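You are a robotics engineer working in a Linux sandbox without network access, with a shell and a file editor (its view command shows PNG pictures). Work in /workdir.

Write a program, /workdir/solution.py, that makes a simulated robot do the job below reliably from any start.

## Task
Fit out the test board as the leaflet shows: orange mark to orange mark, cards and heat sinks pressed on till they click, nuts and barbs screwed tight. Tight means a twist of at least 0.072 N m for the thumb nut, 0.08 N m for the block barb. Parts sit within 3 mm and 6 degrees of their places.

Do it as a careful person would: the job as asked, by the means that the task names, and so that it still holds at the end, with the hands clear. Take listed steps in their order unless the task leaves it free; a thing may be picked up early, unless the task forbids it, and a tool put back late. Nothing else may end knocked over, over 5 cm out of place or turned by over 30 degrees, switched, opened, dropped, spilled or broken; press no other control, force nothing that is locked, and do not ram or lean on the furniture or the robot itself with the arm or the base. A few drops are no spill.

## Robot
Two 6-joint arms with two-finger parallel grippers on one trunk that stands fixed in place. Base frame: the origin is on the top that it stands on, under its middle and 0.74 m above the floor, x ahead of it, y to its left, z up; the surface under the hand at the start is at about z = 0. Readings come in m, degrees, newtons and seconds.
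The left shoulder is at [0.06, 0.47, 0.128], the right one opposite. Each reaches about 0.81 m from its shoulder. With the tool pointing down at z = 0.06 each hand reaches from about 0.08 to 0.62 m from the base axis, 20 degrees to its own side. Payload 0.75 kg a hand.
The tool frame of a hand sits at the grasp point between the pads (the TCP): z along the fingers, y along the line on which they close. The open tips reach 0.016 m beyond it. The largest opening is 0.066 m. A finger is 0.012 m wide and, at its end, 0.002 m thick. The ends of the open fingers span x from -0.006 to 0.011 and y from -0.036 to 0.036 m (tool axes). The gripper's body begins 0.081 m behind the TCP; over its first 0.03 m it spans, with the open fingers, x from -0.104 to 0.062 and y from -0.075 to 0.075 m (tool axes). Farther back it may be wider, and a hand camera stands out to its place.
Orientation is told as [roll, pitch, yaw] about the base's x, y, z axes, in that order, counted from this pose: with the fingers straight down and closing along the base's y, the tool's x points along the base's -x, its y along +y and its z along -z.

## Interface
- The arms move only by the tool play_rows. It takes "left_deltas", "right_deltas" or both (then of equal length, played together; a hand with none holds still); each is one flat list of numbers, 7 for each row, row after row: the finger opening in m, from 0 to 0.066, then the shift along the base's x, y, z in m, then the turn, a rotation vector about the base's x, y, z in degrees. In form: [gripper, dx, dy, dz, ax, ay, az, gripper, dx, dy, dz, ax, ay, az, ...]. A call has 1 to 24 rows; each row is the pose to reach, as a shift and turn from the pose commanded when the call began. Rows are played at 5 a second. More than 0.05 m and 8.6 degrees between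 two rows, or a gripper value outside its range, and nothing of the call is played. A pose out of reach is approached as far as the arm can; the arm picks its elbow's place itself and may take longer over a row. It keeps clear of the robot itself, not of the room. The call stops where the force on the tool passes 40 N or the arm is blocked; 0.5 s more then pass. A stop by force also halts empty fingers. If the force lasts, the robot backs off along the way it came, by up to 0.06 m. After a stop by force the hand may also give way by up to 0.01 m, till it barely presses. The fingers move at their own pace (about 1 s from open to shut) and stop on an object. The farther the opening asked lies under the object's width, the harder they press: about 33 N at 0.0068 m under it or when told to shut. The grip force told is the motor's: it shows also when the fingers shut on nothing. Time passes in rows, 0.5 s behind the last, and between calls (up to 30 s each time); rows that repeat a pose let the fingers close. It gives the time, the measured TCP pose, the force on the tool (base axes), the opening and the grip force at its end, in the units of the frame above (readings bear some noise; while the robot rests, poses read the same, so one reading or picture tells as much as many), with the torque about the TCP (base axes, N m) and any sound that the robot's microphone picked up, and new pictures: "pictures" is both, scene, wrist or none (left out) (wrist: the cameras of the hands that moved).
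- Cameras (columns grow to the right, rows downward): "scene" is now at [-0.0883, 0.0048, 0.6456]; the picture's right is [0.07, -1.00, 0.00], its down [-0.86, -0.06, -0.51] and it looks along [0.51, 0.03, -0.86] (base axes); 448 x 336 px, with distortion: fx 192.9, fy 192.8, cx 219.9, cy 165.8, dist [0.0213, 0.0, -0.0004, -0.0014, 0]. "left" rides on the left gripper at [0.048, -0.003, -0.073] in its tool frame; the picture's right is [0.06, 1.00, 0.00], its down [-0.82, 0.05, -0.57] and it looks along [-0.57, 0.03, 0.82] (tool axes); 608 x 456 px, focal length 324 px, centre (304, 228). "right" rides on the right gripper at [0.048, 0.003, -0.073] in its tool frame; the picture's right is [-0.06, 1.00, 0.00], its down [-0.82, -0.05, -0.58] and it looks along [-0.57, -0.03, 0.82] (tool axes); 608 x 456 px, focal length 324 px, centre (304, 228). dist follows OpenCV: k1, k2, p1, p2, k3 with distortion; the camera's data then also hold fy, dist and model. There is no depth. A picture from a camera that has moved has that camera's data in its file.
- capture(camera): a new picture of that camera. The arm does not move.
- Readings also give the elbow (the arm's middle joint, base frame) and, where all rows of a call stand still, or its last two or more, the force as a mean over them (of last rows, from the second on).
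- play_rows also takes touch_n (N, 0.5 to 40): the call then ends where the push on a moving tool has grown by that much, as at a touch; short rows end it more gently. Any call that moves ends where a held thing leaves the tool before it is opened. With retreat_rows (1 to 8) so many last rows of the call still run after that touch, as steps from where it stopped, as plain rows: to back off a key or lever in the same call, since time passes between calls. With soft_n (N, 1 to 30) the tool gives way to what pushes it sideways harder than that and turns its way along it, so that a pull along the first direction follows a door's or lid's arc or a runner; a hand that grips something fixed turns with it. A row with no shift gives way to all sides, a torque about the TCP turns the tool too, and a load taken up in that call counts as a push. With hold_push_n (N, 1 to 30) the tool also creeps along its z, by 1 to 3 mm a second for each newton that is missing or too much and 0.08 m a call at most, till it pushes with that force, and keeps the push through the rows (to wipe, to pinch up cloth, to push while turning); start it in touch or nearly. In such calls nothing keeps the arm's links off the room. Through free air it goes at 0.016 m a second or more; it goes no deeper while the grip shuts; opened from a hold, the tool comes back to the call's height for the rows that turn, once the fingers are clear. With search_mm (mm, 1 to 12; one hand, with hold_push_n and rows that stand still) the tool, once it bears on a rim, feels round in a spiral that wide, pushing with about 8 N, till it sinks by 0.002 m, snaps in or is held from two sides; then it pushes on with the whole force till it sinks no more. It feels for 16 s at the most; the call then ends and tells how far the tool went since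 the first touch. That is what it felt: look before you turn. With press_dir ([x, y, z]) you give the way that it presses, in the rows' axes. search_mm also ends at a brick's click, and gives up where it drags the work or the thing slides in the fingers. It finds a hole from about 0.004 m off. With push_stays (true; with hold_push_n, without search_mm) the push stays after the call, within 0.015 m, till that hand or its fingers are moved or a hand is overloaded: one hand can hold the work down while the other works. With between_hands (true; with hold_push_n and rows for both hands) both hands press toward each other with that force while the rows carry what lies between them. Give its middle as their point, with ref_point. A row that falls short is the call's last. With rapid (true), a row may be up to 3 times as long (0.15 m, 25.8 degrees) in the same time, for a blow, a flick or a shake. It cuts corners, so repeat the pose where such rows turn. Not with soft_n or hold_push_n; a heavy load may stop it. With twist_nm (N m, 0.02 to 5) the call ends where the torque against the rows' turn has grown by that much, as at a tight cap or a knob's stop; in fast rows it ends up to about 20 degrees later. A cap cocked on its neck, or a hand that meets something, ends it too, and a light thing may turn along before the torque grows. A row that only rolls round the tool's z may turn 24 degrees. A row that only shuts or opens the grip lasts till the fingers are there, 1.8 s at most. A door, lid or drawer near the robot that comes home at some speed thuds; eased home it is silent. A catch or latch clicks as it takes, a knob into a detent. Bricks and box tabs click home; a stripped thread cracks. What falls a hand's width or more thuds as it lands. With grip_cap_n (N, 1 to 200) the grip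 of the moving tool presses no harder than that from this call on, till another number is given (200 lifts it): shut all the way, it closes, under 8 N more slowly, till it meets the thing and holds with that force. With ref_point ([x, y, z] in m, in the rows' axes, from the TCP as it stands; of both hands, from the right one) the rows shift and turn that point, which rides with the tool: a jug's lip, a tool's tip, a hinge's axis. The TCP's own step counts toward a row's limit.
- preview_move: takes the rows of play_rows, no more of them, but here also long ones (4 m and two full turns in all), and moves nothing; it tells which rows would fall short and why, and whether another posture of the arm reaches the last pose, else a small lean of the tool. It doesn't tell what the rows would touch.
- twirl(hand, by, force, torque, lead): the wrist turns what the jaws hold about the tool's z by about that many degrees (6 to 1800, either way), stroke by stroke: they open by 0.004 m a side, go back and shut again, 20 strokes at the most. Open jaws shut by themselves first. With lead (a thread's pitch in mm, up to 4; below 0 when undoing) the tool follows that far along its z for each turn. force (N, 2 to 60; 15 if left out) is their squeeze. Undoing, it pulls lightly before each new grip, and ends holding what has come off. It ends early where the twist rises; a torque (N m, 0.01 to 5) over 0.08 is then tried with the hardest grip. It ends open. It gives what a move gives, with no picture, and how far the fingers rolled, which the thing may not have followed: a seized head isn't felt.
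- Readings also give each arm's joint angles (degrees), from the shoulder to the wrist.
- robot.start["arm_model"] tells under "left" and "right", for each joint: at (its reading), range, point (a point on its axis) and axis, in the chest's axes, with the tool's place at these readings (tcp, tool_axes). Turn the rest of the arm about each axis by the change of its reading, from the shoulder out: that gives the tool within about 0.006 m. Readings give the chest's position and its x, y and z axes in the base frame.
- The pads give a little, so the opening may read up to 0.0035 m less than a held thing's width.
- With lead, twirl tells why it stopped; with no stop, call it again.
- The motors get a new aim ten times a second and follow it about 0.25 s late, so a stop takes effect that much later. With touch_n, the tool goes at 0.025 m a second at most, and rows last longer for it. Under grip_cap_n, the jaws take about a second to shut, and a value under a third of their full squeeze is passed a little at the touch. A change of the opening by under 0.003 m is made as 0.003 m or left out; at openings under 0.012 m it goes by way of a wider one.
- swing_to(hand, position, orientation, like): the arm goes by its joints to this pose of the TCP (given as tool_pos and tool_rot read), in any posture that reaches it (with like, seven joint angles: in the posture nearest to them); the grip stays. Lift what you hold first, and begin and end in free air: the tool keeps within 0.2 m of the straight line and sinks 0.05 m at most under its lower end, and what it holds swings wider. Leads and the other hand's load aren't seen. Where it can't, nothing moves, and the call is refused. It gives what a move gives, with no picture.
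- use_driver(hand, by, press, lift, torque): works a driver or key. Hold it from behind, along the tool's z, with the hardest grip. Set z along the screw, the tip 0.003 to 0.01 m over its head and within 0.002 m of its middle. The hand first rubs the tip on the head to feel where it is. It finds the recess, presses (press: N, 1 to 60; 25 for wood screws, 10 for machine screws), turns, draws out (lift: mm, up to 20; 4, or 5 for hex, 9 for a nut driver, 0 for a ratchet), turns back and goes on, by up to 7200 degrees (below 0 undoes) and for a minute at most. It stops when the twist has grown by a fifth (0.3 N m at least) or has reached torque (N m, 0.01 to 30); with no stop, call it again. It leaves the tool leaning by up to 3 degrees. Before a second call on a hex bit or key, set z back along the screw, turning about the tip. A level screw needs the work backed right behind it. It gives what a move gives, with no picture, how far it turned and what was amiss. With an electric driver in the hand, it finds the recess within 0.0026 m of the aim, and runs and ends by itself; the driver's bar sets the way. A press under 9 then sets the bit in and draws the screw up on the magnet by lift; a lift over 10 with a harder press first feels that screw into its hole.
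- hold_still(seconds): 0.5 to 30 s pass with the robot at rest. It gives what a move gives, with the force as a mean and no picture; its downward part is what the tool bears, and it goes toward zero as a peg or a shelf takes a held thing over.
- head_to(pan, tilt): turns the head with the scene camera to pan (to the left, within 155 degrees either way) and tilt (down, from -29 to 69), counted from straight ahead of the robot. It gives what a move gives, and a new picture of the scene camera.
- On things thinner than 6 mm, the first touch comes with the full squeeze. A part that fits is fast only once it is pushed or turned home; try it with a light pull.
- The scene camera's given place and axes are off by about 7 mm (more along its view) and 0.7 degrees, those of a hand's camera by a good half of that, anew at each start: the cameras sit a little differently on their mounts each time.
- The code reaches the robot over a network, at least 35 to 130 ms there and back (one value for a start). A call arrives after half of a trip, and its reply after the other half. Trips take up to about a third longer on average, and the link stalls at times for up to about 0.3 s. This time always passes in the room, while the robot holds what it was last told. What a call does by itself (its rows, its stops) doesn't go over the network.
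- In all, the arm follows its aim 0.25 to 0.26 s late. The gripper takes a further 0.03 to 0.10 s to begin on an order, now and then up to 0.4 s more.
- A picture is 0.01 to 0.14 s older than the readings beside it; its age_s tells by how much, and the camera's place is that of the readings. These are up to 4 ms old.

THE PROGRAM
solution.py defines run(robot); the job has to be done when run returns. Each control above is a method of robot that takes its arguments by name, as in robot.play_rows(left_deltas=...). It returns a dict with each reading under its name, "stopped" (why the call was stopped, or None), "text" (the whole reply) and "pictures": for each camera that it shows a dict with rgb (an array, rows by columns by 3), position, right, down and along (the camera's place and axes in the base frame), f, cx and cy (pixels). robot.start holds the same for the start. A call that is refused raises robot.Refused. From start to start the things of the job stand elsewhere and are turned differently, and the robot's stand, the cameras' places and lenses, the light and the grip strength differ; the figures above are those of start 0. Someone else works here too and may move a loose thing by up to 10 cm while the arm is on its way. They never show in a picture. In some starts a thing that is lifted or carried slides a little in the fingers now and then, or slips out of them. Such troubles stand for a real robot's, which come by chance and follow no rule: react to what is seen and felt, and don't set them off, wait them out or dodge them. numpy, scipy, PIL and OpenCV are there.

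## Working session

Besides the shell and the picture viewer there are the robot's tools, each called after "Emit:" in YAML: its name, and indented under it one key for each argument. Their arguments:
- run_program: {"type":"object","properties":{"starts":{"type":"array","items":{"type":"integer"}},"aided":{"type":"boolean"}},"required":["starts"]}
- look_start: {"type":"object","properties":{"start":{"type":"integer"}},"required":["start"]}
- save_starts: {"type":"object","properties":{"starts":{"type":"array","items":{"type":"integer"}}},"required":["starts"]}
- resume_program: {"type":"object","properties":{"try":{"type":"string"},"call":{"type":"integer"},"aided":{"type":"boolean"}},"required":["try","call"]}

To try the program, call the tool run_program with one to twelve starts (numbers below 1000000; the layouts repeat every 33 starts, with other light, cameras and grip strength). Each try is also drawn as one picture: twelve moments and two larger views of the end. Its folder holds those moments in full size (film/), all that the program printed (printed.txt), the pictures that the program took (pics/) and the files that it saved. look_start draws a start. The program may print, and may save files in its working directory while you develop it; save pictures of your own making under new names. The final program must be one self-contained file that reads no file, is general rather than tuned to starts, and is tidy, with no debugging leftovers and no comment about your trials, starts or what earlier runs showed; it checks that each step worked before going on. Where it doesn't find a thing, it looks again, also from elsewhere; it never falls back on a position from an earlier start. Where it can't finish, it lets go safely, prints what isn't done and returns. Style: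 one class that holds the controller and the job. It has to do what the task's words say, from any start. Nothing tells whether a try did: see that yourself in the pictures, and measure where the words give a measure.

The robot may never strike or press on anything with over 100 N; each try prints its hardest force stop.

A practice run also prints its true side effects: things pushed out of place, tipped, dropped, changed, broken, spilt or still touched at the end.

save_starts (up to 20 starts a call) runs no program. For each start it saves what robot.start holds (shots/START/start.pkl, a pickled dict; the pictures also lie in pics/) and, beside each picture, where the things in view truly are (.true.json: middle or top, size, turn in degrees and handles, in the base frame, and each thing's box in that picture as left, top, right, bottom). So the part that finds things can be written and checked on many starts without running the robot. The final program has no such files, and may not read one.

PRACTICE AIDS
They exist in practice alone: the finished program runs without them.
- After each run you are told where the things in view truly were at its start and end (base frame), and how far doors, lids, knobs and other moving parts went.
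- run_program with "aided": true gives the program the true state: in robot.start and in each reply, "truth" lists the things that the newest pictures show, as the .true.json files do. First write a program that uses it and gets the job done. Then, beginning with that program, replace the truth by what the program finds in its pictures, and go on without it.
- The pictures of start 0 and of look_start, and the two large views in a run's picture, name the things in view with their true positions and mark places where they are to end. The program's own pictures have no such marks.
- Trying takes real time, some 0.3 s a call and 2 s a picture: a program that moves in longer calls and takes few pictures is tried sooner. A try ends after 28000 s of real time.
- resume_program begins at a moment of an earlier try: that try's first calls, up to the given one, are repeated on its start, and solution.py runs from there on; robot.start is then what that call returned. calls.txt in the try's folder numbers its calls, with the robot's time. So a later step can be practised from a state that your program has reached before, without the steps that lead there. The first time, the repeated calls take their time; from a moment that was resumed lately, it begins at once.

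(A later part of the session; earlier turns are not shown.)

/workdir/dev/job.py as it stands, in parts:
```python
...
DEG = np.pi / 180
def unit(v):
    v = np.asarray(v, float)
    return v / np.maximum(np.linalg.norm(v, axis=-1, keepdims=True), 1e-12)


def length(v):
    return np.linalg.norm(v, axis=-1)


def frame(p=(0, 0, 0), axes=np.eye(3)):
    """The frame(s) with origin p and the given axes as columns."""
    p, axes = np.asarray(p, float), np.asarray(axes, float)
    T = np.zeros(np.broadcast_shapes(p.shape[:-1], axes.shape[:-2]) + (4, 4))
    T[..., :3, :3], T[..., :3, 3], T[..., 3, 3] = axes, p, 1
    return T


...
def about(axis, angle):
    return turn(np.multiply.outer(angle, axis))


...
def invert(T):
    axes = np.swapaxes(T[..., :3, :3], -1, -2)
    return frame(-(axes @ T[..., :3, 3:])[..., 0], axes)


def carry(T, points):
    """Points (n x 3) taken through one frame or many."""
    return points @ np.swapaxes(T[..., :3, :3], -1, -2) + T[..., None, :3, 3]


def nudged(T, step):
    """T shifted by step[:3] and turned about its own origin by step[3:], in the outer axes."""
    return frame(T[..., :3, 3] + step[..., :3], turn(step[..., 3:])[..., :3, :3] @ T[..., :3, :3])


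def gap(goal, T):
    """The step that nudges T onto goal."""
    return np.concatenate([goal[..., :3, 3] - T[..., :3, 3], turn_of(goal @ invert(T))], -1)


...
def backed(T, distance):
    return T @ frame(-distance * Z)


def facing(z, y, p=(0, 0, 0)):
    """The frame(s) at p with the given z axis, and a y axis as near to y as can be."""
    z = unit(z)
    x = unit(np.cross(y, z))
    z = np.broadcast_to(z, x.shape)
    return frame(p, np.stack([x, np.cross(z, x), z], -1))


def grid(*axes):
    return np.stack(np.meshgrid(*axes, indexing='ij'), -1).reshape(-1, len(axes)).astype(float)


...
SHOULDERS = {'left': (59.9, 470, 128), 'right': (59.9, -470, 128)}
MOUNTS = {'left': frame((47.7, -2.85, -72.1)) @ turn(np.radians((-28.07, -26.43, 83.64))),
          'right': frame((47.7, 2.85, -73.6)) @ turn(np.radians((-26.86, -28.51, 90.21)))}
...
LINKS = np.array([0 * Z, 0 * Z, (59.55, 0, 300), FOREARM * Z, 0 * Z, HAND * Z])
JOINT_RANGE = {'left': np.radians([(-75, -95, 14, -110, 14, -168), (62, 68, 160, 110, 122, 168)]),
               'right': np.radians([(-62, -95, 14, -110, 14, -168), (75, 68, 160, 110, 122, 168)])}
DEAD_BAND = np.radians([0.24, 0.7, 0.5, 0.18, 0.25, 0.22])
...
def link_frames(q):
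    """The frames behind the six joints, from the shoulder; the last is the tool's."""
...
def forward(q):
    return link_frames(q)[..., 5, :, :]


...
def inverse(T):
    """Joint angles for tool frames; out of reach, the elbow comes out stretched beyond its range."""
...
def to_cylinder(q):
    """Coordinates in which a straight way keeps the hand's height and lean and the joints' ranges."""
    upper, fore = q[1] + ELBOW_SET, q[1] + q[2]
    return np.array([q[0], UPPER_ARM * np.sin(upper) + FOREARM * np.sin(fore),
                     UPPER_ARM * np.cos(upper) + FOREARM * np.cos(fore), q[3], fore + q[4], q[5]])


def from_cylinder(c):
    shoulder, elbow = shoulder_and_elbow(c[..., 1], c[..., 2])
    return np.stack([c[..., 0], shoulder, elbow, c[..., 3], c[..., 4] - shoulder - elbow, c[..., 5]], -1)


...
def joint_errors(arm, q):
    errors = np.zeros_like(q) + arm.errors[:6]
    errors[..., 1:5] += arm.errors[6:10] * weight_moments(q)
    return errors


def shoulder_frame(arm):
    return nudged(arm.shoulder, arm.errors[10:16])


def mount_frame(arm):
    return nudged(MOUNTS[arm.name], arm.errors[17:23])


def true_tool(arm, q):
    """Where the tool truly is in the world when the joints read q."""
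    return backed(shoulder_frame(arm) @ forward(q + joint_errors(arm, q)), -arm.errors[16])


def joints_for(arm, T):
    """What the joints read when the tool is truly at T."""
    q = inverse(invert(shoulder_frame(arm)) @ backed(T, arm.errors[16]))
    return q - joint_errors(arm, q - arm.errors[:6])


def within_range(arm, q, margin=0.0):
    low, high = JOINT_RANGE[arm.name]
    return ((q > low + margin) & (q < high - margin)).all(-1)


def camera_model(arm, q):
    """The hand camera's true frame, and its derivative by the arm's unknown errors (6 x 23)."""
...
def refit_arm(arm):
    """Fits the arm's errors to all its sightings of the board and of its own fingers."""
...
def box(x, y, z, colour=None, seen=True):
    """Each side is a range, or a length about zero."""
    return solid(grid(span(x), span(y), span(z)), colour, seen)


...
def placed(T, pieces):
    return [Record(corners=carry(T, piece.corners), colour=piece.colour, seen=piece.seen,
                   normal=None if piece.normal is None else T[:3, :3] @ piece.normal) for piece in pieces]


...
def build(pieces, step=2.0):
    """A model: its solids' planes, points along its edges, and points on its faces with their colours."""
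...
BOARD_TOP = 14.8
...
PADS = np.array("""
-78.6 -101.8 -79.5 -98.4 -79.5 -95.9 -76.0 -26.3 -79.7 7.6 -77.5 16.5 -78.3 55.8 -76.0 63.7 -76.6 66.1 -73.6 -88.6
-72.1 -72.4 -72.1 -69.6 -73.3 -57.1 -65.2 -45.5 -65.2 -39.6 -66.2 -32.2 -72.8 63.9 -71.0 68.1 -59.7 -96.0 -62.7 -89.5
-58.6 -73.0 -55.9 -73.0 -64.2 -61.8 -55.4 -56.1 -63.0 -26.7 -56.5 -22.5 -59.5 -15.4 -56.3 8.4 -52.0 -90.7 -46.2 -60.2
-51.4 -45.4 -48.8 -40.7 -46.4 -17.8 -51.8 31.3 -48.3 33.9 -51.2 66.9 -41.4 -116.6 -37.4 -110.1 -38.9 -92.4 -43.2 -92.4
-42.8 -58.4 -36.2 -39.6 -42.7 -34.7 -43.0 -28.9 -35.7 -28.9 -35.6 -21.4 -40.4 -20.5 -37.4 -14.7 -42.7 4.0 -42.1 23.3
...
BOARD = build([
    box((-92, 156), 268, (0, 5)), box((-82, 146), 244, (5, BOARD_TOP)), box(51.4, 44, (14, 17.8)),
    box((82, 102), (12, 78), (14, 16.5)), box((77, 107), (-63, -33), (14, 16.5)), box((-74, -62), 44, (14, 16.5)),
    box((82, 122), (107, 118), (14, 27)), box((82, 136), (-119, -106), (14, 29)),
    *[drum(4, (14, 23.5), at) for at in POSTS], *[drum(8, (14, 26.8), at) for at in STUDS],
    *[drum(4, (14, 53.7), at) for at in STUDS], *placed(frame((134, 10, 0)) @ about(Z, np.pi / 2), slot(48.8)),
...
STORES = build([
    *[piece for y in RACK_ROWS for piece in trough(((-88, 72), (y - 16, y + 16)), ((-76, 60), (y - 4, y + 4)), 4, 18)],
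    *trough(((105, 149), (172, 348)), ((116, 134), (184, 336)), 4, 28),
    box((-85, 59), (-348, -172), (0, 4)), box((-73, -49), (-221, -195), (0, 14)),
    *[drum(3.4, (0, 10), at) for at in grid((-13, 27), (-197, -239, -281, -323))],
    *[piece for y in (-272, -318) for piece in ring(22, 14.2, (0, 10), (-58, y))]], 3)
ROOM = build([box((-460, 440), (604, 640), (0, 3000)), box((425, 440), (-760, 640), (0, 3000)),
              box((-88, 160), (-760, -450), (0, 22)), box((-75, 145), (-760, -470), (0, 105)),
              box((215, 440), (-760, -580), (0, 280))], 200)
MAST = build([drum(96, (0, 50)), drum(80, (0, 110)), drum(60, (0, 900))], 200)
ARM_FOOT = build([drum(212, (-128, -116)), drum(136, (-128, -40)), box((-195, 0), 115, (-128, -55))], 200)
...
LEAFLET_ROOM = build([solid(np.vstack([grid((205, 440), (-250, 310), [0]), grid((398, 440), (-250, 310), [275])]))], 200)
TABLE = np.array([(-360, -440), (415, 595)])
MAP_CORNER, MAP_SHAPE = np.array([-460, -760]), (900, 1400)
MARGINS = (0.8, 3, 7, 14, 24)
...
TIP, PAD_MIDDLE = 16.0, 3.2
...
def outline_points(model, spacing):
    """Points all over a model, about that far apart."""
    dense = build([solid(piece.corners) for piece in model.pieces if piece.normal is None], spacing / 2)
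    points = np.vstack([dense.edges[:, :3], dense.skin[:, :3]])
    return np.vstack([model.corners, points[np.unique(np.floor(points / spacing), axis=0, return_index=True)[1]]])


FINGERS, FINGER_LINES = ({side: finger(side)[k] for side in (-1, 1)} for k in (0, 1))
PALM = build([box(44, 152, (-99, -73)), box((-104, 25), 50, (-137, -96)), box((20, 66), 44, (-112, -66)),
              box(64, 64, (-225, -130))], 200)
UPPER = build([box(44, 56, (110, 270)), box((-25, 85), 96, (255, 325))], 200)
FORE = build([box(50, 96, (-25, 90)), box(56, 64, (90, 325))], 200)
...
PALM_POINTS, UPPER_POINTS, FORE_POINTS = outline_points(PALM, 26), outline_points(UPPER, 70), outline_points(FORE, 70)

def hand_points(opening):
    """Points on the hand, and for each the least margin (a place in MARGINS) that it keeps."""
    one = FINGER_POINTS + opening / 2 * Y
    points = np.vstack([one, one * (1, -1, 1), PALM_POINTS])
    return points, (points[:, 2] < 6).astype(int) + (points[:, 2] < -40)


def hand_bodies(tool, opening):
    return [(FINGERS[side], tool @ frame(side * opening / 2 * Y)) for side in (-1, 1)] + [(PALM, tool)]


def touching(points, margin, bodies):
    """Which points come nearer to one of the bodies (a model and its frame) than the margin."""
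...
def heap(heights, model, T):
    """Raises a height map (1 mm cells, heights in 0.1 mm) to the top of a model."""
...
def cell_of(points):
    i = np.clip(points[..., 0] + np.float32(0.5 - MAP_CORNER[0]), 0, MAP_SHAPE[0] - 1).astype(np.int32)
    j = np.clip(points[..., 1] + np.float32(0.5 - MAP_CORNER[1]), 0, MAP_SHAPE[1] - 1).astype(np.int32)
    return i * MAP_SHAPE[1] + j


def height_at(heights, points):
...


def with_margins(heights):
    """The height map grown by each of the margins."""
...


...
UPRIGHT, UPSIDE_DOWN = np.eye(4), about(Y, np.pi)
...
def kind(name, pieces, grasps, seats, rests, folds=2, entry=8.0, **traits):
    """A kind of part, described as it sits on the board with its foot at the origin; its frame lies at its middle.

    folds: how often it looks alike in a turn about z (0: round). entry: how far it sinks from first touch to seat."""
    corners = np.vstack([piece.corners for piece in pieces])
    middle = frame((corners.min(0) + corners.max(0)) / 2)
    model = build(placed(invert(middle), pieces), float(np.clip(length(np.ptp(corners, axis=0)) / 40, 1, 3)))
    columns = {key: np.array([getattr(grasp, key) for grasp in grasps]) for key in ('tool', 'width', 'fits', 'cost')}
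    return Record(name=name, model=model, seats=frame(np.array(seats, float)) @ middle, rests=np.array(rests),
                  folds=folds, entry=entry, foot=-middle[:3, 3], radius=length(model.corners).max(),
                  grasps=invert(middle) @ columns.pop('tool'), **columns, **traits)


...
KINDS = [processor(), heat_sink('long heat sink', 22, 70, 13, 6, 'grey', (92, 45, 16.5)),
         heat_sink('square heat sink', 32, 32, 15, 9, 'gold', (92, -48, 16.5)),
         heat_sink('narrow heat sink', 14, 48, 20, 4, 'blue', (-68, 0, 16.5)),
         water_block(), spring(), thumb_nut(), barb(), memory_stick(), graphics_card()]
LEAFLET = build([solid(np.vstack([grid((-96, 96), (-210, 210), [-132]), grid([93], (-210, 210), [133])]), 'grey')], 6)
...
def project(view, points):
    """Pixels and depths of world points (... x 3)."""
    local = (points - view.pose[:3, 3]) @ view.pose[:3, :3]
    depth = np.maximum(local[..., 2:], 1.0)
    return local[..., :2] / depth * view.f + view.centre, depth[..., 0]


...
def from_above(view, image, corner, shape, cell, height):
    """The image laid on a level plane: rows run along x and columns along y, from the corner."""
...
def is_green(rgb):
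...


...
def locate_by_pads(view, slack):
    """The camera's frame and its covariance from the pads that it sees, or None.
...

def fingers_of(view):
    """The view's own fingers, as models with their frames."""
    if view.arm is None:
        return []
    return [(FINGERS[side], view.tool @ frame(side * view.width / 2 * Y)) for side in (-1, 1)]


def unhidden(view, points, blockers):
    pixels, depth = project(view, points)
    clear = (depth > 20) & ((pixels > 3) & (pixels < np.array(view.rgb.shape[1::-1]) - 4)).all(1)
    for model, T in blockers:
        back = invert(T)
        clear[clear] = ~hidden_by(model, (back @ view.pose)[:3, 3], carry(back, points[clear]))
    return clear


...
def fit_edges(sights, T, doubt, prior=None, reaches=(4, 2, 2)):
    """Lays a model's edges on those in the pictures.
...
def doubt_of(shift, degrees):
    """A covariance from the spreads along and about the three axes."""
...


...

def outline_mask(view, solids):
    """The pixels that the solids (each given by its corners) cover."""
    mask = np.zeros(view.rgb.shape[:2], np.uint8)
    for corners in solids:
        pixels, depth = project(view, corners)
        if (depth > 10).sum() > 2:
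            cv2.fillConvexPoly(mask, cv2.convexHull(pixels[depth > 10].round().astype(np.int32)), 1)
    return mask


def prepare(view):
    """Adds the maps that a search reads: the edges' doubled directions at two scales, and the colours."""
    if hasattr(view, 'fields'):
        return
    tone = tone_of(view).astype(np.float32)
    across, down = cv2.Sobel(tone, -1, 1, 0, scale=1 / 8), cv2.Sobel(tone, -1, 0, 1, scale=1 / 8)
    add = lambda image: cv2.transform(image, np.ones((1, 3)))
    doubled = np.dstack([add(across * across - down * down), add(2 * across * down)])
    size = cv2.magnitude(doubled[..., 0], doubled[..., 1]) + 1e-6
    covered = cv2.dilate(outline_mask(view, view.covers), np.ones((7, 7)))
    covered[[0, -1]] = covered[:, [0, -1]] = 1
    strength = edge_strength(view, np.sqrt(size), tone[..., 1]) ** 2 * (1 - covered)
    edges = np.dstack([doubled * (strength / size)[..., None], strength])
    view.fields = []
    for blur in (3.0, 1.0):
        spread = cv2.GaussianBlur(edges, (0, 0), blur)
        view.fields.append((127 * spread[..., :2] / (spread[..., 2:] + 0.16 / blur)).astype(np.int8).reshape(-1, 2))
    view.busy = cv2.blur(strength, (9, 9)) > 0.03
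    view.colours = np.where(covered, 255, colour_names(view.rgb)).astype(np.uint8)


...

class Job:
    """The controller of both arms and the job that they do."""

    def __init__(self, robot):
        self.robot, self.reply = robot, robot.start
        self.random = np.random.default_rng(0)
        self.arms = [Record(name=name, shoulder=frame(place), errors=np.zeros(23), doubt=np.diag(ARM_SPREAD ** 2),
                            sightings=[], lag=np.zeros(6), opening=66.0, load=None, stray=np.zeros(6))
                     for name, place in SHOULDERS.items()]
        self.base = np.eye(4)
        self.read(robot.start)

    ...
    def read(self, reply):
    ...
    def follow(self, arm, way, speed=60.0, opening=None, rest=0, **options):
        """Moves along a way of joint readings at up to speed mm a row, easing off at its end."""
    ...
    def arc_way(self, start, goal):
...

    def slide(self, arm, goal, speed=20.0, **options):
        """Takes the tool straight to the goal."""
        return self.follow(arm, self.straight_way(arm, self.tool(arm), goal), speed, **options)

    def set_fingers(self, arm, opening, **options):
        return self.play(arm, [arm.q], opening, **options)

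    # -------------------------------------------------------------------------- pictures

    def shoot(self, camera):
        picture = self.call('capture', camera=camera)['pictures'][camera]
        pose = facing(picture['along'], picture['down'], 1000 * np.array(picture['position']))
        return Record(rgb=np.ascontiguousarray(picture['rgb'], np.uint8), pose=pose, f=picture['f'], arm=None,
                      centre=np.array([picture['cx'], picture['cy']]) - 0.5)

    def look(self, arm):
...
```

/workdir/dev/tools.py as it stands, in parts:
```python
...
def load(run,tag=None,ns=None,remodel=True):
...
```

```bash
cd /workdir && python3 - <<'E'
p='src/22_room.py'; s=open(p).read()
s=s.replace("box((-460, 440), (604, 640), (0, 3000)), box((425, 440), (-760, 640), (0, 3000))","box((-460, 440), (630, 640), (0, 3000)), box((432, 440), (-760, 640), (0, 3000))")
open(p,'w').write(s)
p='src/10_geometry.py'; s=open(p).read()
s=s.replace("(-75, -95, 14,","(-75, -95, 19,").replace("(-62, -95, 14,","(-62, -95, 19,")
s=s.replace('''def joints_for(arm, T):''','''def true_links(arm, q):
    """The frames of the upper arm, the forearm and the tool."""
    links = shoulder_frame(arm) @ link_frames(q + joint_errors(arm, q))
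    return links[..., 1, :, :], links[..., 2, :, :], backed(links[..., 5, :, :], -arm.errors[16])


def joints_for(arm, T):''')
s=s.replace("    return backed(shoulder_frame(arm) @ forward(q + joint_errors(arm, q)), -arm.errors[16])","    return true_links(arm, q)[2]")
open(p,'w').write(s)
p='src/35_fit.py'; s=open(p).read()
a=s.index("def fingers_of"); b=s.index("def unhidden"); s=s[:a]+s[b:]
open(p,'w').write(s)
p='src/40_search.py'; s=open(p).read()
s=s.replace('''def outline_mask(view, solids):
    """The pixels that the solids (each given by its corners) cover."""
    mask = np.zeros(view.rgb.shape[:2], np.uint8)
    for corners in solids:
        pixels, depth = project(view, corners)
        if (depth > 10).sum() > 2:
            cv2.fillConvexPoly(mask, cv2.convexHull(pixels[depth > 10].round().astype(np.int32)), 1)
    return mask
''','''def outline_mask(view, bodies, rim=3):
    """The pixels that the bodies cover, and a rim around them."""
    mask = np.zeros(view.rgb.shape[:2], np.uint8)
    for model, T in bodies:
        for piece in model.pieces:
            corners = carry(T, piece.corners)
            depth = project(view, corners)[1]
            front = depth > 12
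            share = ((depth[front, None] - 12) / (depth[front, None] - depth[~front]))[..., None]
            cut = (1 - share) * corners[front, None] + share * corners[~front]
            if front.any():
                pixels = project(view, np.vstack([corners[front], cut.reshape(-1, 3)]))[0]
                cv2.fillConvexPoly(mask, cv2.convexHull(pixels.round().astype(np.int32)), 1)
    return cv2.dilate(mask, np.ones((2 * rim + 1, 2 * rim + 1), np.uint8)) > 0
''')
s=s.replace("covered = cv2.dilate(outline_mask(view, view.covers), np.ones((7, 7)))","covered = outline_mask(view, view.blockers)").replace("** 2 * (1 - covered)","** 2 * ~covered").replace("covered[:, [0, -1]] = 1","covered[:, [0, -1]] = True")
open(p,'w').write(s)
p='src/30_camera.py'; s=open(p).read()
s=s.replace("    depth = np.maximum(local[..., 2:], 1.0)\n    return local[..., :2] / depth * view.f + view.centre, depth[..., 0]","    return local[..., :2] / np.maximum(local[..., 2:], 1.0) * view.f + view.centre, local[..., 2]")
open(p,'w').write(s)
p='src/60_robot.py'; s=open(p).read()
s=s[:s.index("    # -------------------------------------------------------------------------- pictures")]
s=s.replace("class Job:",'''class Setback(Exception):
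    """A step did not work out; the text says how."""


class Job:''')
s=s.replace("""        self.base = np.eye(4)
""","""        self.base, self.parts, self.leaflet = np.eye(4), [], None
        self.fixed, self.maps = None, {}
""")
s+='''    # -------------------------------------------------------------------------- room to move

    def furnish(self, floor=0, slack=0):
        """Maps what stands fixed. floor: the height of what may lie unseen; slack: the doubt in the arms' places."""
        self.fixed, self.maps = np.zeros(MAP_SHAPE, np.int16), {}
        for model, T in self.furniture():
            heap(self.fixed, model, T)
        self.fixed = cv2.dilate(np.maximum(self.fixed, 10 * floor), np.ones((2 * slack + 1,) * 2, np.uint8)) + 10 * slack

    def furniture(self):
        return [(BOARD, UPRIGHT), (STORES, UPRIGHT), (ROOM, UPRIGHT), (MAST, self.base),
                *[(ARM_FOOT, arm.shoulder) for arm in self.arms],
                (LEAFLET_ROOM, UPRIGHT) if self.leaflet is None else (LEAFLET, self.leaflet)]

    def resting(self, ignored=None):
        return [(part.kind.model, part.pose) for part in self.parts
                if part is not ignored and all(part is not arm.load for arm in self.arms)]

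    def heights(self, ignored=None):
        """The height maps, one for each margin, of all that stands fixed and of the parts at rest."""
        bodies = self.resting(ignored)
        key = b''.join(T.tobytes() for _, T in bodies)
        if key not in self.maps:
            heights = self.fixed.copy()
            for model, T in bodies:
                heap(heights, model, T)
            self.maps = dict([*self.maps.items()][-1:] + [(key, with_margins(heights))])
        return self.maps[key]

    def other(self, arm):
        return self.arms[arm is self.arms[0]]

    def bodies(self, arm, q=None, opening=None):
        upper, fore, tool = true_links(arm, arm.q if q is None else q)
        return hand_bodies(tool, arm.width if opening is None else opening) + [(FORE, fore), (UPPER, upper)]

    def is_free(self, arm, q, level=0, opening=None, ignored=None, alone=False):
        """Whether the arm is in range and clear at each row of q, by the margin of that level at least.

        From level 1 on, what the hand holds counts too. alone: as if the other arm were not there."""
        free = within_range(arm, q)
        points, least = hand_points(arm.width if opening is None else opening)
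        if arm.load is not None and arm.load is not ignored:
            held = carry(arm.grip, arm.load.kind.outline)
            points, least = np.vstack([points, held]), np.r_[least, np.full(len(held), -1)]
        maps, count, other = self.heights(ignored), len(points), self.other(arm)
        neighbours = self.bodies(other)
        if other.load is not None and other.load is not ignored:
            neighbours.append((other.load.kind.model, self.tool(other) @ other.grip))
        for rows in np.array_split(np.flatnonzero(free), free.sum() // 600 + 1):
            upper, fore, tool = np.float32(true_links(arm, q[rows]))
            wanted = np.broadcast_to(level, len(q))[rows, None]
            places = np.hstack([carry(T, np.float32(own))
                                for T, own in ((tool, points), (fore, FORE_POINTS), (upper, UPPER_POINTS))])
            levels = np.hstack([np.maximum(wanted, least), np.tile(np.clip(wanted, 2, 3), places.shape[1] - count)])
            hit = 10 * places[..., 2] < maps.take(levels * maps[0].size + cell_of(places))
            hit[:, :count] &= (wanted > 0) | (least >= 0)
            hit[:, :count] |= ((places[:, :count, :2] - np.float32(arm.shoulder[:2, 3])) ** 2).sum(-1) < 80 ** 2
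            clear = ~hit.any(1)
            if not alone:
                clear[clear] = ~touching(places[clear], np.take(MARGINS, np.maximum(levels[clear], 2)), neighbours).any(1)
            free[rows] = clear
        return free

    def route(self, arm, goal, tries=120):
        """A clear way of joint readings to the goal, or None. The margins grow with the distance from its ends."""
        ends = np.array([to_cylinder(arm.q), to_cylinder(goal)])
        tools = true_tool(arm, np.array([arm.q, goal]))
        for k in range(tries):
            size = min(k / 40, 1) * self.random.uniform(0.3, 1)
            bends = ends + size * (self.random.normal(size=(2, 6)) * (0.25, 70, 50, 0.2, 0.2, 0.5) + (0, -30, 170, 0, 0, 0))
            bends[:, 3:5] += size * self.random.random() * ((0, np.pi) - ends[:, 3:5])
            bends[:, 1] = np.minimum(bends[:, 1], np.sqrt(np.maximum(600 ** 2 - bends[:, 2] ** 2, 0)))
            stops = [arm.q, *(from_cylinder(bends) if k else []), goal]
            way = np.vstack([self.arc_way(a, b) for a, b in zip(stops, stops[1:])])
            marks = carry(true_tool(arm, way), HAND_MARKS)[:, None] - carry(tools, HAND_MARKS)
            away = length(marks).mean(-1)
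            level = np.minimum(np.digitize(away.min(1), (12, 28, 55, 100)), 4 - 3 * k // tries)
            excused = (away[:, 0] < 8) | ((away[:, 0] < 40) & ~within_range(arm, way) & within_range(arm, way, -3 * DEG))
            if (self.is_free(arm, way, level) | excused).all():
                return way
        return None

    def travel(self, arm, goal, **options):
        """Goes to the joint readings by a clear way; the other arm makes room if it has to."""
        way = self.route(arm, goal)
        if way is None and self.other(arm).load is None and self.park(self.other(arm)):
            way = self.route(arm, goal)
        if way is None:
            raise Setback(f'no clear way for the {arm.name} arm')
        if not self.follow(arm, way, 50 if arm.load is None else 36, **options) and self.reply['stopped']:
            raise Setback(self.reply['stopped'])

    def parking(self, arm, outward):
        side = 1 if arm.name == 'left' else -1
        return from_cylinder(np.array([side * outward * DEG, 230, 300, 0, np.pi, 0]))

    def park(self, arm):
        """Takes the arm out of the other's way. Tells whether it moved."""
        places = np.array([self.parking(arm, outward) for outward in (25, 15, 5, -5)])
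        for goal in places[self.is_free(arm, places, 3)][:1]:
            way = self.route(arm, goal) if np.abs(goal - arm.q).max() > 5 * DEG else None
            if way is not None:
                return self.follow(arm, way, 50)
        return False

    # -------------------------------------------------------------------------- pictures and calibration

    def shoot(self, camera):
        picture = self.call('capture', camera=camera)['pictures'][camera]
        pose = facing(picture['along'], picture['down'], 1000 * np.array(picture['position']))
        return Record(rgb=np.ascontiguousarray(picture['rgb'], np.uint8), pose=pose, f=picture['f'],
                      centre=np.array([picture['cx'], picture['cy']]) - 0.5)

    def look(self, arm):
        """A picture of the hand's camera. Where it shows the board, the arm's model learns from it."""
        view = self.shoot(arm.name)
        view.arm, view.width, view.cover = arm, arm.width, self.bodies(self.other(arm))
        view.q = inverse(frame(-np.array(SHOULDERS[arm.name])) @ view.pose @ invert(MOUNTS[arm.name]))
        view.pose, slope = camera_model(arm, view.q)
        spread = np.sqrt(np.diag(slope @ arm.doubt @ slope.T))
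        slack = float(np.clip(np.ceil(3 * (length(spread[:2]) + 250 * length(spread[3:]))), 7, 60))
        pixels, depth = project(view, np.c_[PADS, np.full(len(PADS), BOARD_TOP)])
        seen = ((pixels > 0) & (pixels < view.rgb.shape[1::-1])).all(1) & (depth > 0) & (depth < 380)
        view.fix = locate_by_pads(view, slack) if seen.sum() > 25 else None
        if view.fix:
            arm.sightings.append((view.q, view.fix[0], np.linalg.inv(view.fix[1] + doubt_of(0.15, 0.03))))
            refit_arm(arm)
        return self.place_view(view)

    def place_view(self, view):
        """Sets where a picture was taken, by the arm's model and by the pads that it shows."""
        view.pose = camera_model(view.arm, view.q)[0]
        if view.fix:
            own, model = np.linalg.inv(view.fix[1]), np.linalg.inv(doubt_of(0.3, 0.06))
            view.pose = nudged(view.pose, np.linalg.solve(own + model, own @ gap(view.fix[0], view.pose)))
        view.tool = view.pose @ invert(mount_frame(view.arm))
        view.blockers = hand_bodies(view.tool, view.width)[:2] + self.bodies(view.arm, view.q)[3:] + view.cover
        return view

    def set_base(self, base):
        for arm in self.arms:
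            shoulder = base @ frame(SHOULDERS[arm.name])
            if arm.sightings:
                arm.errors[10:13] -= gap(shoulder, arm.shoulder)[:3]
            arm.shoulder = shoulder
        self.base = base

    def find_board(self):
        """Sets the world frame roughly, by the green board in the scene camera's picture."""
        for arm in self.arms:
            self.follow(arm, self.arc_way(arm.q, self.parking(arm, 0)), 50)
        for pan in (0, 20, -20):
            self.call('head_to', pan=pan, tilt=58)
            view = self.shoot('scene')
            top = from_above(view, view.rgb, (50, -350), (110, 190), 4, BOARD_TOP)
            green = cv2.morphologyEx(is_green(top).astype(np.uint8), cv2.MORPH_OPEN, np.ones((2, 2)))
            green = cv2.morphologyEx(green, cv2.MORPH_CLOSE, np.ones((7, 7)))
            share = cv2.blur(green.astype(np.float32), (61, 57), borderType=cv2.BORDER_CONSTANT)
            if share.max() > 0.35:
                middle = np.argwhere(share > 0.97 * share.max()).mean(0) * 4 + (50, -350)
                return self.set_base(frame((32 - middle[0], -middle[1], 0)))
        raise Setback('the board is not in sight')

    def camera_at(self, arm, spots, slant, distances, count, row=110):
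        """Joint readings of random views that show the spots above the fingers, from up to that slant."""
        draw = self.random.uniform
        sight = unit(np.c_[draw(-slant, slant, (count, 2)), -np.ones(count)])
        eyes = facing(sight, about(Z, draw(-np.pi, np.pi, count))[:, :3, 1], spots - draw(*distances, (count, 1)) * sight)
        mount = mount_frame(arm)
        return joints_for(arm, eyes @ invert(facing(mount[:3, :3] @ (0, row - 228, 324), Y, mount[:3, 3])))

    def visit(self, arm, q):
        """The picture from there, or None if no way leads there."""
        try:
            self.travel(arm, q, rest=1)
        except Setback:
            return None
        return self.look(arm)

    def calibrate(self, arm):
        """Looks at the board from the places that tell most about the arm's errors. Gives the pictures."""
        spots = np.c_[self.random.uniform((-30, -80), (80, 80), (2500, 2)), np.full(2500, BOARD_TOP)]
        q = self.camera_at(arm, spots, 0.9, (215, 310), 2500, 120)
        q = q[within_range(arm, q, 4 * DEG) & self.is_free(arm, q, 2)][:150]
        slopes = np.array([camera_model(arm, row)[1] for row in q]) / np.r_[[0.3] * 3, [0.06 * DEG] * 3][:, None]
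        views = []
        while len(arm.sightings) < 8:
            if len(views) > 20 or not len(q):
                raise Setback(f'the {arm.name} camera cannot make out the board')
            gain = np.linalg.slogdet(np.eye(6) + slopes @ arm.doubt @ slopes.transpose(0, 2, 1))[1]
            best = np.argmax(gain - 0.5 * np.abs(q - arm.q).max(1))
            views.append(self.visit(arm, q[best]))
            q, slopes = np.delete(q, best, 0), np.delete(slopes, best, 0)
        self.set_base(frame(arm.errors[10:13] * (1, 1, 0)) @ self.base)
        self.park(arm)
        self.find_fingers(arm)
        return [view for view in views if view]

    def find_fingers(self, arm):
        """Learns where the camera sits on the hand, from the fingers' outlines at three openings."""
        mount, sights = mount_frame(arm), []
        for opening in (20, 42, 66):
            self.follow(arm, [arm.q], opening=opening, rest=3)
            view = self.shoot(arm.name)
            view.pose = mount
            sights += [(build(placed(frame(side * arm.width / 2 * Y), FINGER_LINES[side].pieces)), view, ())
                       for side in (-1, 1)]
        fits = [fit_edges(sights, frame(dz * Z), doubt_of((0.6, 0.6, 3), (0.2, 0.2, 1)), UPRIGHT, (6, 3, 2))
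                for dz in (-4, 0, 4)]
        tool, doubt, share = max(fits, key=lambda fit: fit[2])
        lever = np.eye(6)
        lever[:3, 3:] = np.cross(np.eye(3), mount[:3, 3]).T
        if share > 0.25:
            weight = np.linalg.inv(lever @ (doubt + doubt_of(0.25, 0.25)) @ lever.T)
            arm.sightings.append((None, invert(tool) @ mount, weight))
            refit_arm(arm)
        return tool, share

    def shown(self, view, spots, heights):
        """Which spots on the table a picture shows from near enough and past all that stands in the way."""
        rays = view.pose[:3, 3] - spots
        seen = (length(rays) < 430) & (rays[:, 2] > 0.62 * length(rays)) & (project(view, spots)[1] > 0)
        pixels = np.clip(project(view, spots)[0], 0, np.array(view.open.shape[::-1]) - 1).astype(int)
        seen &= view.open[pixels[:, 1], pixels[:, 0]]
        line = spots[seen] + rays[seen] * np.array([0.03, 0.06, 0.12, 0.2, 0.35, 0.6])[:, None, None]
        seen[seen] = (line[..., 2] > height_at(heights, line)).all(0)
        return seen

    def survey(self, views, spots, times):
        """Adds pictures till the spots have been seen that many times, as far as the arms get to see them."""
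        heights = np.zeros(MAP_SHAPE, np.int16)
        for model, T in self.furniture()[:-1]:
            heap(heights, model, T)
        spots = np.c_[spots, height_at(heights, spots) + 6]
        spots = spots[spots[:, 2] < 12]

        def tally(view):
            view.open = ~outline_mask(view, view.blockers, 10)
            view.open[:10] = view.open[380:] = view.open[:, :10] = view.open[:, -10:] = False
            return self.shown(view, spots, heights)

        counts = sum(map(tally, views), np.zeros(len(spots)))
        for arm in sorted(self.arms, key=lambda arm: not views or views[-1].arm is not arm):
            q = self.camera_at(arm, self.random.choice(spots, 2500), 0.45, (270, 330), 2500, 100)
            q = q[within_range(arm, q, 2 * DEG) & self.is_free(arm, q, 3, alone=True)][:300]
            mount = mount_frame(arm)
            blank = Record(rgb=np.zeros((456, 608)), f=324.0, centre=np.array([304, 228]), pose=mount,
                           blockers=hand_bodies(UPRIGHT, 66)[:2])
            tally(blank)
            sights = np.array([self.shown(Record(**{**vars(blank), 'pose': pose}), spots, heights)
                               for pose in true_tool(arm, q) @ mount]).reshape(len(q), len(spots))
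            own = length(spots - arm.shoulder[:3, 3]) < length(spots - self.other(arm).shoulder[:3, 3]) + 60
            while len(q):
                gains = sights @ (np.maximum(times - counts, 0) ** 2 * own) / times
                best = np.argmax(gains * (1 - 0.08 * np.abs(q - arm.q).max(1)))
                if gains[best] < 0.006 * len(spots) + 1:
                    break
                view, sights[best] = self.visit(arm, q[best]), False
                if view:
                    views.append(view)
                    counts += tally(view)
            self.park(arm)
        return spots, counts
'''
open(p,'w').write(s)
p='src/22_room.py'; s=open(p).read()
s=s.replace("\n\n\ndef hand_points","\nHAND_MARKS = np.array([(0, 0, TIP), (0, 75, -75), (0, -75, -75)])\n\n\ndef hand_points")
open(p,'w').write(s)
p='src/24_parts.py'; s=open(p).read()
s=s.replace("radius=length(model.corners).max(),","radius=length(model.corners).max(),\n                  outline=outline_points(model, 9),")
open(p,'w').write(s)
E
python3 dev/build.py
cat > dev/x_base.py <<'E'
import sys,time,pickle,os; sys.path.insert(0,'/workdir/dev')
from job import *
np.set_printoptions(precision=2,suppress=True,linewidth=190)
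def plain(bodies):
    names={id(m):n for n,m in dict(F1=FINGERS[1],F0=FINGERS[-1],PALM=PALM,FORE=FORE,UPPER=UPPER).items()}; names.update({id(k.model):k.name for k in KINDS})
    return [(names[id(m)],T) for m,T in bodies]
class Logged(Job):
    def __init__(s,robot):
        sys.stdout=open('out.txt','w',buffering=1); os.makedirs('w',exist_ok=True)
        s.n=0; s.tag=''; s.things={}; s.moves=[]; s.views=[]; s.t0=time.time(); super().__init__(robot); s.note(robot.start)
    def note(s,r):
        s.truth=r.get('truth') or []
        for t in s.truth:
            c=np.array(t['centre'])*1000
            for k in list(s.things):
                if k[0]==t['name'] and length(c-k[1:])<5: del s.things[k]
            s.things[(t['name'],*c)]=t
    def call(s,control,**a):
        r=super().call(control,**a); s.n+=1; s.note(r)
        extra=[l for l in r['text'].split('\n') if l and not l.startswith(('t:','left_','right_','chest','head pan','left joints','right joints','truth'))]
        if control not in('capture','head_to') and extra: print(' ',s.n,control,r.get('t'),'|'.join(extra)[:500])
        return r
    def play(s,arm,rows,opening=None,**o):
        q0,l0=arm.q,arm.lag; ok=super().play(arm,rows,opening,**o); s.moves.append((s.n,arm.name,q0,l0,np.array(rows),arm.q,arm.lag,arm.force,ok,o)); return ok
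    def shoot(s,cam):
        v=super().shoot(cam); v.n=s.n; cv2.imwrite('w/%03d.png'%s.n,v.rgb[:,:,::-1]); return v
    def place_view(s,v):
        v=super().place_view(v)
        if not hasattr(v,'tag'): v.tag,v.truth=s.tag,s.truth
        pickle.dump(dict(n=v.n,tag=v.tag,arm=v.arm.name,q=v.q,pose=v.pose,tool=v.tool,width=v.width,f=v.f,fix=v.fix,truth=v.truth,blockers=plain(v.blockers),cover=plain(v.cover)),open('w/%03d.pkl'%v.n,'wb'))
        return v
    def save(s,name='state.pkl'):
        ix=lambda p:None if p is None else [i for i,q in enumerate(s.parts) if q is p][0]
        pickle.dump(dict(arms=[{**vars(a),'load':ix(a.load)} for a in s.arms],base=s.base,moves=s.moves,things=s.things,leaflet=s.leaflet,
            parts=[{**{k:v for k,v in vars(p).items() if k!='views'},'kind':p.kind.name} for p in s.parts]),open(name,'wb'))
        print('saved',name,s.n,'calls',round(time.time()-s.t0),'s real',round(time.process_time(),1),'s cpu')
E
cat > solution.py <<'E'
import sys; sys.path.insert(0,'/workdir/dev')
from x_base import *
import traceback
class J(Logged):
    def find_fingers(s,arm):
        e=arm.errors.copy(); T,sh=super().find_fingers(arm); g=gap(T,UPRIGHT); print('fingers',arm.name,g[:3],g[3:]/DEG,round(sh,2),'hand',arm.errors[16],'mount',arm.errors[17:20])
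def run(robot):
    j=J(robot)
    try:
        j.find_board(); print('base',j.base[:3,3]); views=[]; j.tag='cal'
        for a in sorted(j.arms,key=lambda a:length(a.shoulder[:2,3])):
            j.furnish(75,30); views+=j.calibrate(a); print(a.name,j.n,len(views),a.errors[:10]/DEG,'base',j.base[:3,3],time.process_time())
        j.furnish(75); j.tag='survey'; views=[j.place_view(v) for v in views]
        spots,counts=j.survey(views,grid(*[np.arange(a,b,22) for a,b in TABLE.T]),2); print(len(views),np.bincount(counts.astype(int)),j.n)
        for v in views: j.place_view(v)
        pickle.dump((spots,counts),open('counts.pkl','wb'))
    except Exception: print(traceback.format_exc())
    finally: j.save()
E
```

```text
1314 lines
```

Emit:
run_program:
  starts: [0,9,23]
  aided: true

```text
start 0: the program ran to its end; ended at 139 s after 95 calls; force stops 0; side effects: none; picture: runs/012_start0/film.png
truly, at the start (base frame, m): processor middle [0.243, -0.183, 0.016], turned 0.0 degrees; water block middle [0.416, -0.236, 0.014], turned -174.0 degrees; mounting spring middle [0.43, -0.151, 0.009], turned -143.0 degrees; narrow heat sink middle [0.298, 0.428, 0.007], turned 167.0 degrees; long heat sink middle [0.055, 0.15, 0.007], turned 35.0 degrees; square heat sink middle [0.487, 0.466, 0.008], turned -48.0 degrees; thumb nut middle [0.193, 0.047, 0.008], turned 87.0 degrees; thumb nut middle [0.136, -0.098, 0.008], turned 3.0 degrees; thumb nut middle [0.068, -0.311, 0.008], turned -9.0 degrees; thumb nut middle [0.069, -0.225, 0.008], turned 89.0 degrees; block barb middle [0.317, -0.274, 0.014], turned -47.0 degrees; block barb middle [0.564, -0.176, 0.01], turned 1.0 degrees; memory stick middle [0.295, 0.308, 0.022], turned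 -90.0 degrees; memory stick middle [0.295, 0.276, 0.022], turned -90.0 degrees; memory stick middle [0.295, 0.244, 0.022], turned 90.0 degrees; memory stick middle [0.295, 0.212, 0.022], turned -90.0 degrees
truly, at the end (base frame, m): processor middle [0.243, -0.183, 0.016], turned 0.0 degrees; water block middle [0.416, -0.236, 0.014], turned -174.0 degrees; narrow heat sink middle [0.298, 0.428, 0.007], turned 167.0 degrees; long heat sink middle [0.055, 0.15, 0.007], turned 35.0 degrees; square heat sink middle [0.487, 0.466, 0.008], turned -48.0 degrees; thumb nut middle [0.193, 0.047, 0.008], turned 87.0 degrees; thumb nut middle [0.136, -0.098, 0.008], turned 3.0 degrees; thumb nut middle [0.068, -0.311, 0.008], turned -9.0 degrees; thumb nut middle [0.069, -0.225, 0.008], turned 89.0 degrees; block barb middle [0.317, -0.274, 0.014], turned -47.0 degrees; block barb middle [0.564, -0.176, 0.01], turned 1.0 degrees; memory stick middle [0.295, 0.308, 0.022], turned -90.0 degrees; memory stick middle [0.295, 0.276, 0.022], turned -90.0 degrees; memory stick middle [0.295, 0.244, 0.022], turned 90.0 degrees; memory stick middle [0.295, 0.212, 0.022], turned -90.0 degrees; graphics card middle [0.499, 0.262, 0.008], turned -87.0 degrees

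start 9: the program ran to its end; ended at 147 s after 107 calls; force stops 0; side effects: none; picture: runs/012_start9/film.png
truly, at the start (base frame, m): processor middle [0.273, -0.235, 0.011], turned 5.0 degrees; water block middle [0.39, -0.275, 0.014], turned -84.0 degrees; mounting spring middle [0.35, -0.189, 0.009], turned 50.0 degrees; mounting spring middle [0.326, -0.154, 0.014], turned 64.0 degrees; mounting spring middle [0.1, -0.221, 0.009], turned 16.0 degrees; narrow heat sink middle [0.07, 0.312, 0.007], turned -176.0 degrees; long heat sink middle [0.285, 0.404, 0.007], turned 105.0 degrees; square heat sink middle [0.21, 0.417, 0.008], turned -102.0 degrees; thumb nut middle [0.221, -0.341, 0.012], turned -70.0 degrees; thumb nut middle [0.024, -0.287, 0.008], turned 76.0 degrees; thumb nut middle [0.128, -0.125, 0.008], turned -94.0 degrees; thumb nut middle [0.422, -0.08, 0.008], turned -33.0 degrees; block barb middle [0.445, -0.366, 0.01], turned -26.0 degrees; block barb middle [0.26, -0.315, 0.014], turned 175.0 degrees; memory stick middle [0.245, 0.258, 0.022], turned -90.0 degrees; memory stick middle [0.245, 0.226, 0.022], turned -90.0 degrees
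truly, at the end (base frame, m): processor middle [0.273, -0.235, 0.011], turned 5.0 degrees; water block middle [0.39, -0.275, 0.014], turned -84.0 degrees; mounting spring middle [0.35, -0.189, 0.009], turned 50.0 degrees; mounting spring middle [0.326, -0.154, 0.014], turned 64.0 degrees; mounting spring middle [0.506, -0.302, 0.009], turned -147.0 degrees; mounting spring middle [0.1, -0.221, 0.009], turned 16.0 degrees; narrow heat sink middle [0.07, 0.312, 0.007], turned -176.0 degrees; long heat sink middle [0.285, 0.404, 0.007], turned 105.0 degrees; square heat sink middle [0.21, 0.417, 0.008], turned -102.0 degrees; thumb nut middle [0.221, -0.341, 0.012], turned -70.0 degrees; thumb nut middle [0.024, -0.287, 0.008], turned 76.0 degrees; thumb nut middle [0.128, -0.125, 0.008], turned -94.0 degrees; block barb middle [0.445, -0.366, 0.01], turned -26.0 degrees; block barb middle [0.26, -0.315, 0.014], turned 175.0 degrees; memory stick middle [0.245, 0.258, 0.022], turned -90.0 degrees; memory stick middle [0.245, 0.226, 0.022], turned -90.0 degrees

start 23: the program ran to its end; ended at 156 s after 104 calls; force stops 0; side effects: none; picture: runs/012_start23/film.png
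truly, at the start (base frame, m): processor middle [0.289, -0.031, 0.01], turned -2.0 degrees; water block middle [0.485, -0.074, 0.014], turned -4.0 degrees; mounting spring middle [0.491, 0.17, 0.009], turned -31.0 degrees; narrow heat sink middle [0.134, 0.584, 0.007], turned -52.0 degrees; long heat sink middle [0.347, 0.582, 0.007], turned 34.0 degrees; square heat sink middle [0.137, 0.274, 0.008], turned 78.0 degrees; thumb nut middle [0.338, 0.068, 0.008], turned 128.0 degrees; thumb nut middle [0.158, 0.093, 0.008], turned -120.0 degrees; thumb nut middle [0.447, 0.016, 0.008], turned -101.0 degrees; block barb middle [0.404, -0.039, 0.01], turned -13.0 degrees; block barb middle [0.155, 0.018, 0.01], turned 20.0 degrees; memory stick middle [0.295, 0.508, 0.022], turned -90.0 degrees; memory stick middle [0.295, 0.476, 0.022], turned -90.0 degrees; memory stick middle [0.295, 0.444, 0.022], turned 90.0 degrees; memory stick middle [0.295, 0.412, 0.022], turned -90.0 degrees; graphics card middle [0.548, 0.528, 0.008], turned -126.0 degrees
truly, at the end (base frame, m): processor middle [0.289, -0.031, 0.01], turned -2.0 degrees; water block middle [0.485, -0.074, 0.014], turned -4.0 degrees; narrow heat sink middle [0.134, 0.584, 0.007], turned -52.0 degrees; long heat sink middle [0.347, 0.582, 0.007], turned 34.0 degrees; square heat sink middle [0.137, 0.274, 0.008], turned 78.0 degrees; thumb nut middle [0.338, 0.068, 0.008], turned 128.0 degrees; thumb nut middle [0.158, 0.093, 0.008], turned -120.0 degrees; block barb middle [0.404, -0.039, 0.01], turned -13.0 degrees; block barb middle [0.155, 0.018, 0.01], turned 20.0 degrees; memory stick middle [0.295, 0.508, 0.022], turned -90.0 degrees; memory stick middle [0.295, 0.476, 0.022], turned -90.0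 degrees; memory stick middle [0.295, 0.444, 0.022], turned 90.0 degrees; memory stick middle [0.295, 0.412, 0.022], turned -90.0 degrees; graphics card middle [0.548, 0.528, 0.008], turned -126.0 degrees; blue bent tube middle [0.33, -0.39, 0.029], turned -90.0 degrees; gold bent tube middle [0.322, -0.341, 0.041], turned -27.0 degrees
```

```bash
cd /workdir; tail -n 30 runs/012*/out.txt | cut -c1-300
```

```text
==> runs/012_start0/out.txt <==
base [-299.6   -35.33    0.  ]
fingers left [ 0.06 -0.12  1.03] [-0.02  0.02 -0.27] 0.61 hand 1.2802799568695387 mount [0.04 0.56 2.44]
left 28 8 [-0.59 -0.3   0.1   1.78  1.42 -1.69 -0.07  0.38  0.08  0.11] base [-296.02  -26.05    0.  ] 3.95755669
fingers right [ 0.03 -0.1   0.22] [-0.19 -0.02 -0.34] 0.64 hand 0.11206496729614716 mount [ 2.88 -3.13 -0.9 ]
right 51 16 [ 1.59 -0.52 -0.32 -5.17 -0.19 -2.29  0.06  0.29  0.18  0.11] base [-303.91  -20.78    0.  ] 4.974051374
37 [ 11  71 380 584 236  88  33  20  15   6   2   2] 95
saved state.pkl 95 calls 218 s real 6.1 s cpu

==> runs/012_start23/out.txt <==
base [-315.9  -227.52    0.  ]
fingers left [-0.   -0.23  1.48] [-0.27  0.16 -0.13] 0.65 hand 1.351568739445345 mount [-2.22 -1.78 -1.16]
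left 29 9 [-1.52  0.12  0.04  4.58  0.1  -5.27  0.05 -0.16 -0.05 -0.08] base [-302.98 -228.86    0.  ] 3.451279311
fingers right [ 0.32  0.02 -0.27] [-0.2   0.12 -0.22] 0.62 hand -0.16254267925933732 mount [ 0.76 -4.56  0.21]
right 54 18 [-0.76 -0.25  0.15  2.23  2.12 -0.18  0.1  -0.1   0.03 -0.16] base [-295.12 -227.36    0.  ] 4.641177559
42 [  1  52 370 553 312  65  39  37  20   7   9   3   1] 104
saved state.pkl 104 calls 242 s real 5.8 s cpu

==> runs/012_start9/out.txt <==
base [-262.   20.    0.]
fingers right [ 0.12 -0.01 -0.41] [ 0.21  0.03 -0.12] 0.61 hand -0.3736479370629001 mount [1.39 0.63 0.21]
right 36 12 [-1.3   0.13  0.15  4.28 -1.22  0.18 -0.05 -0.02 -0.12  0.02] base [-256.37   20.79    0.  ] 4.118342918
fingers left [ 0.16 -0.26  1.05] [-0.19  0.02 -0.16] 0.63 hand 0.545213480286849 mount [ 0.12 -1.52 -4.21]
left 59 20 [ 0.23  0.12 -0.43 -0.86 -0.38 -2.15 -0.06  0.23 -0.05 -0.01] base [-254.75   26.29    0.  ] 5.253663232
43 [ 16 101 281 405 253 154  57  29  26  23  21  17  10  10   3] 107
saved state.pkl 107 calls 243 s real 6.5 s cpu
```

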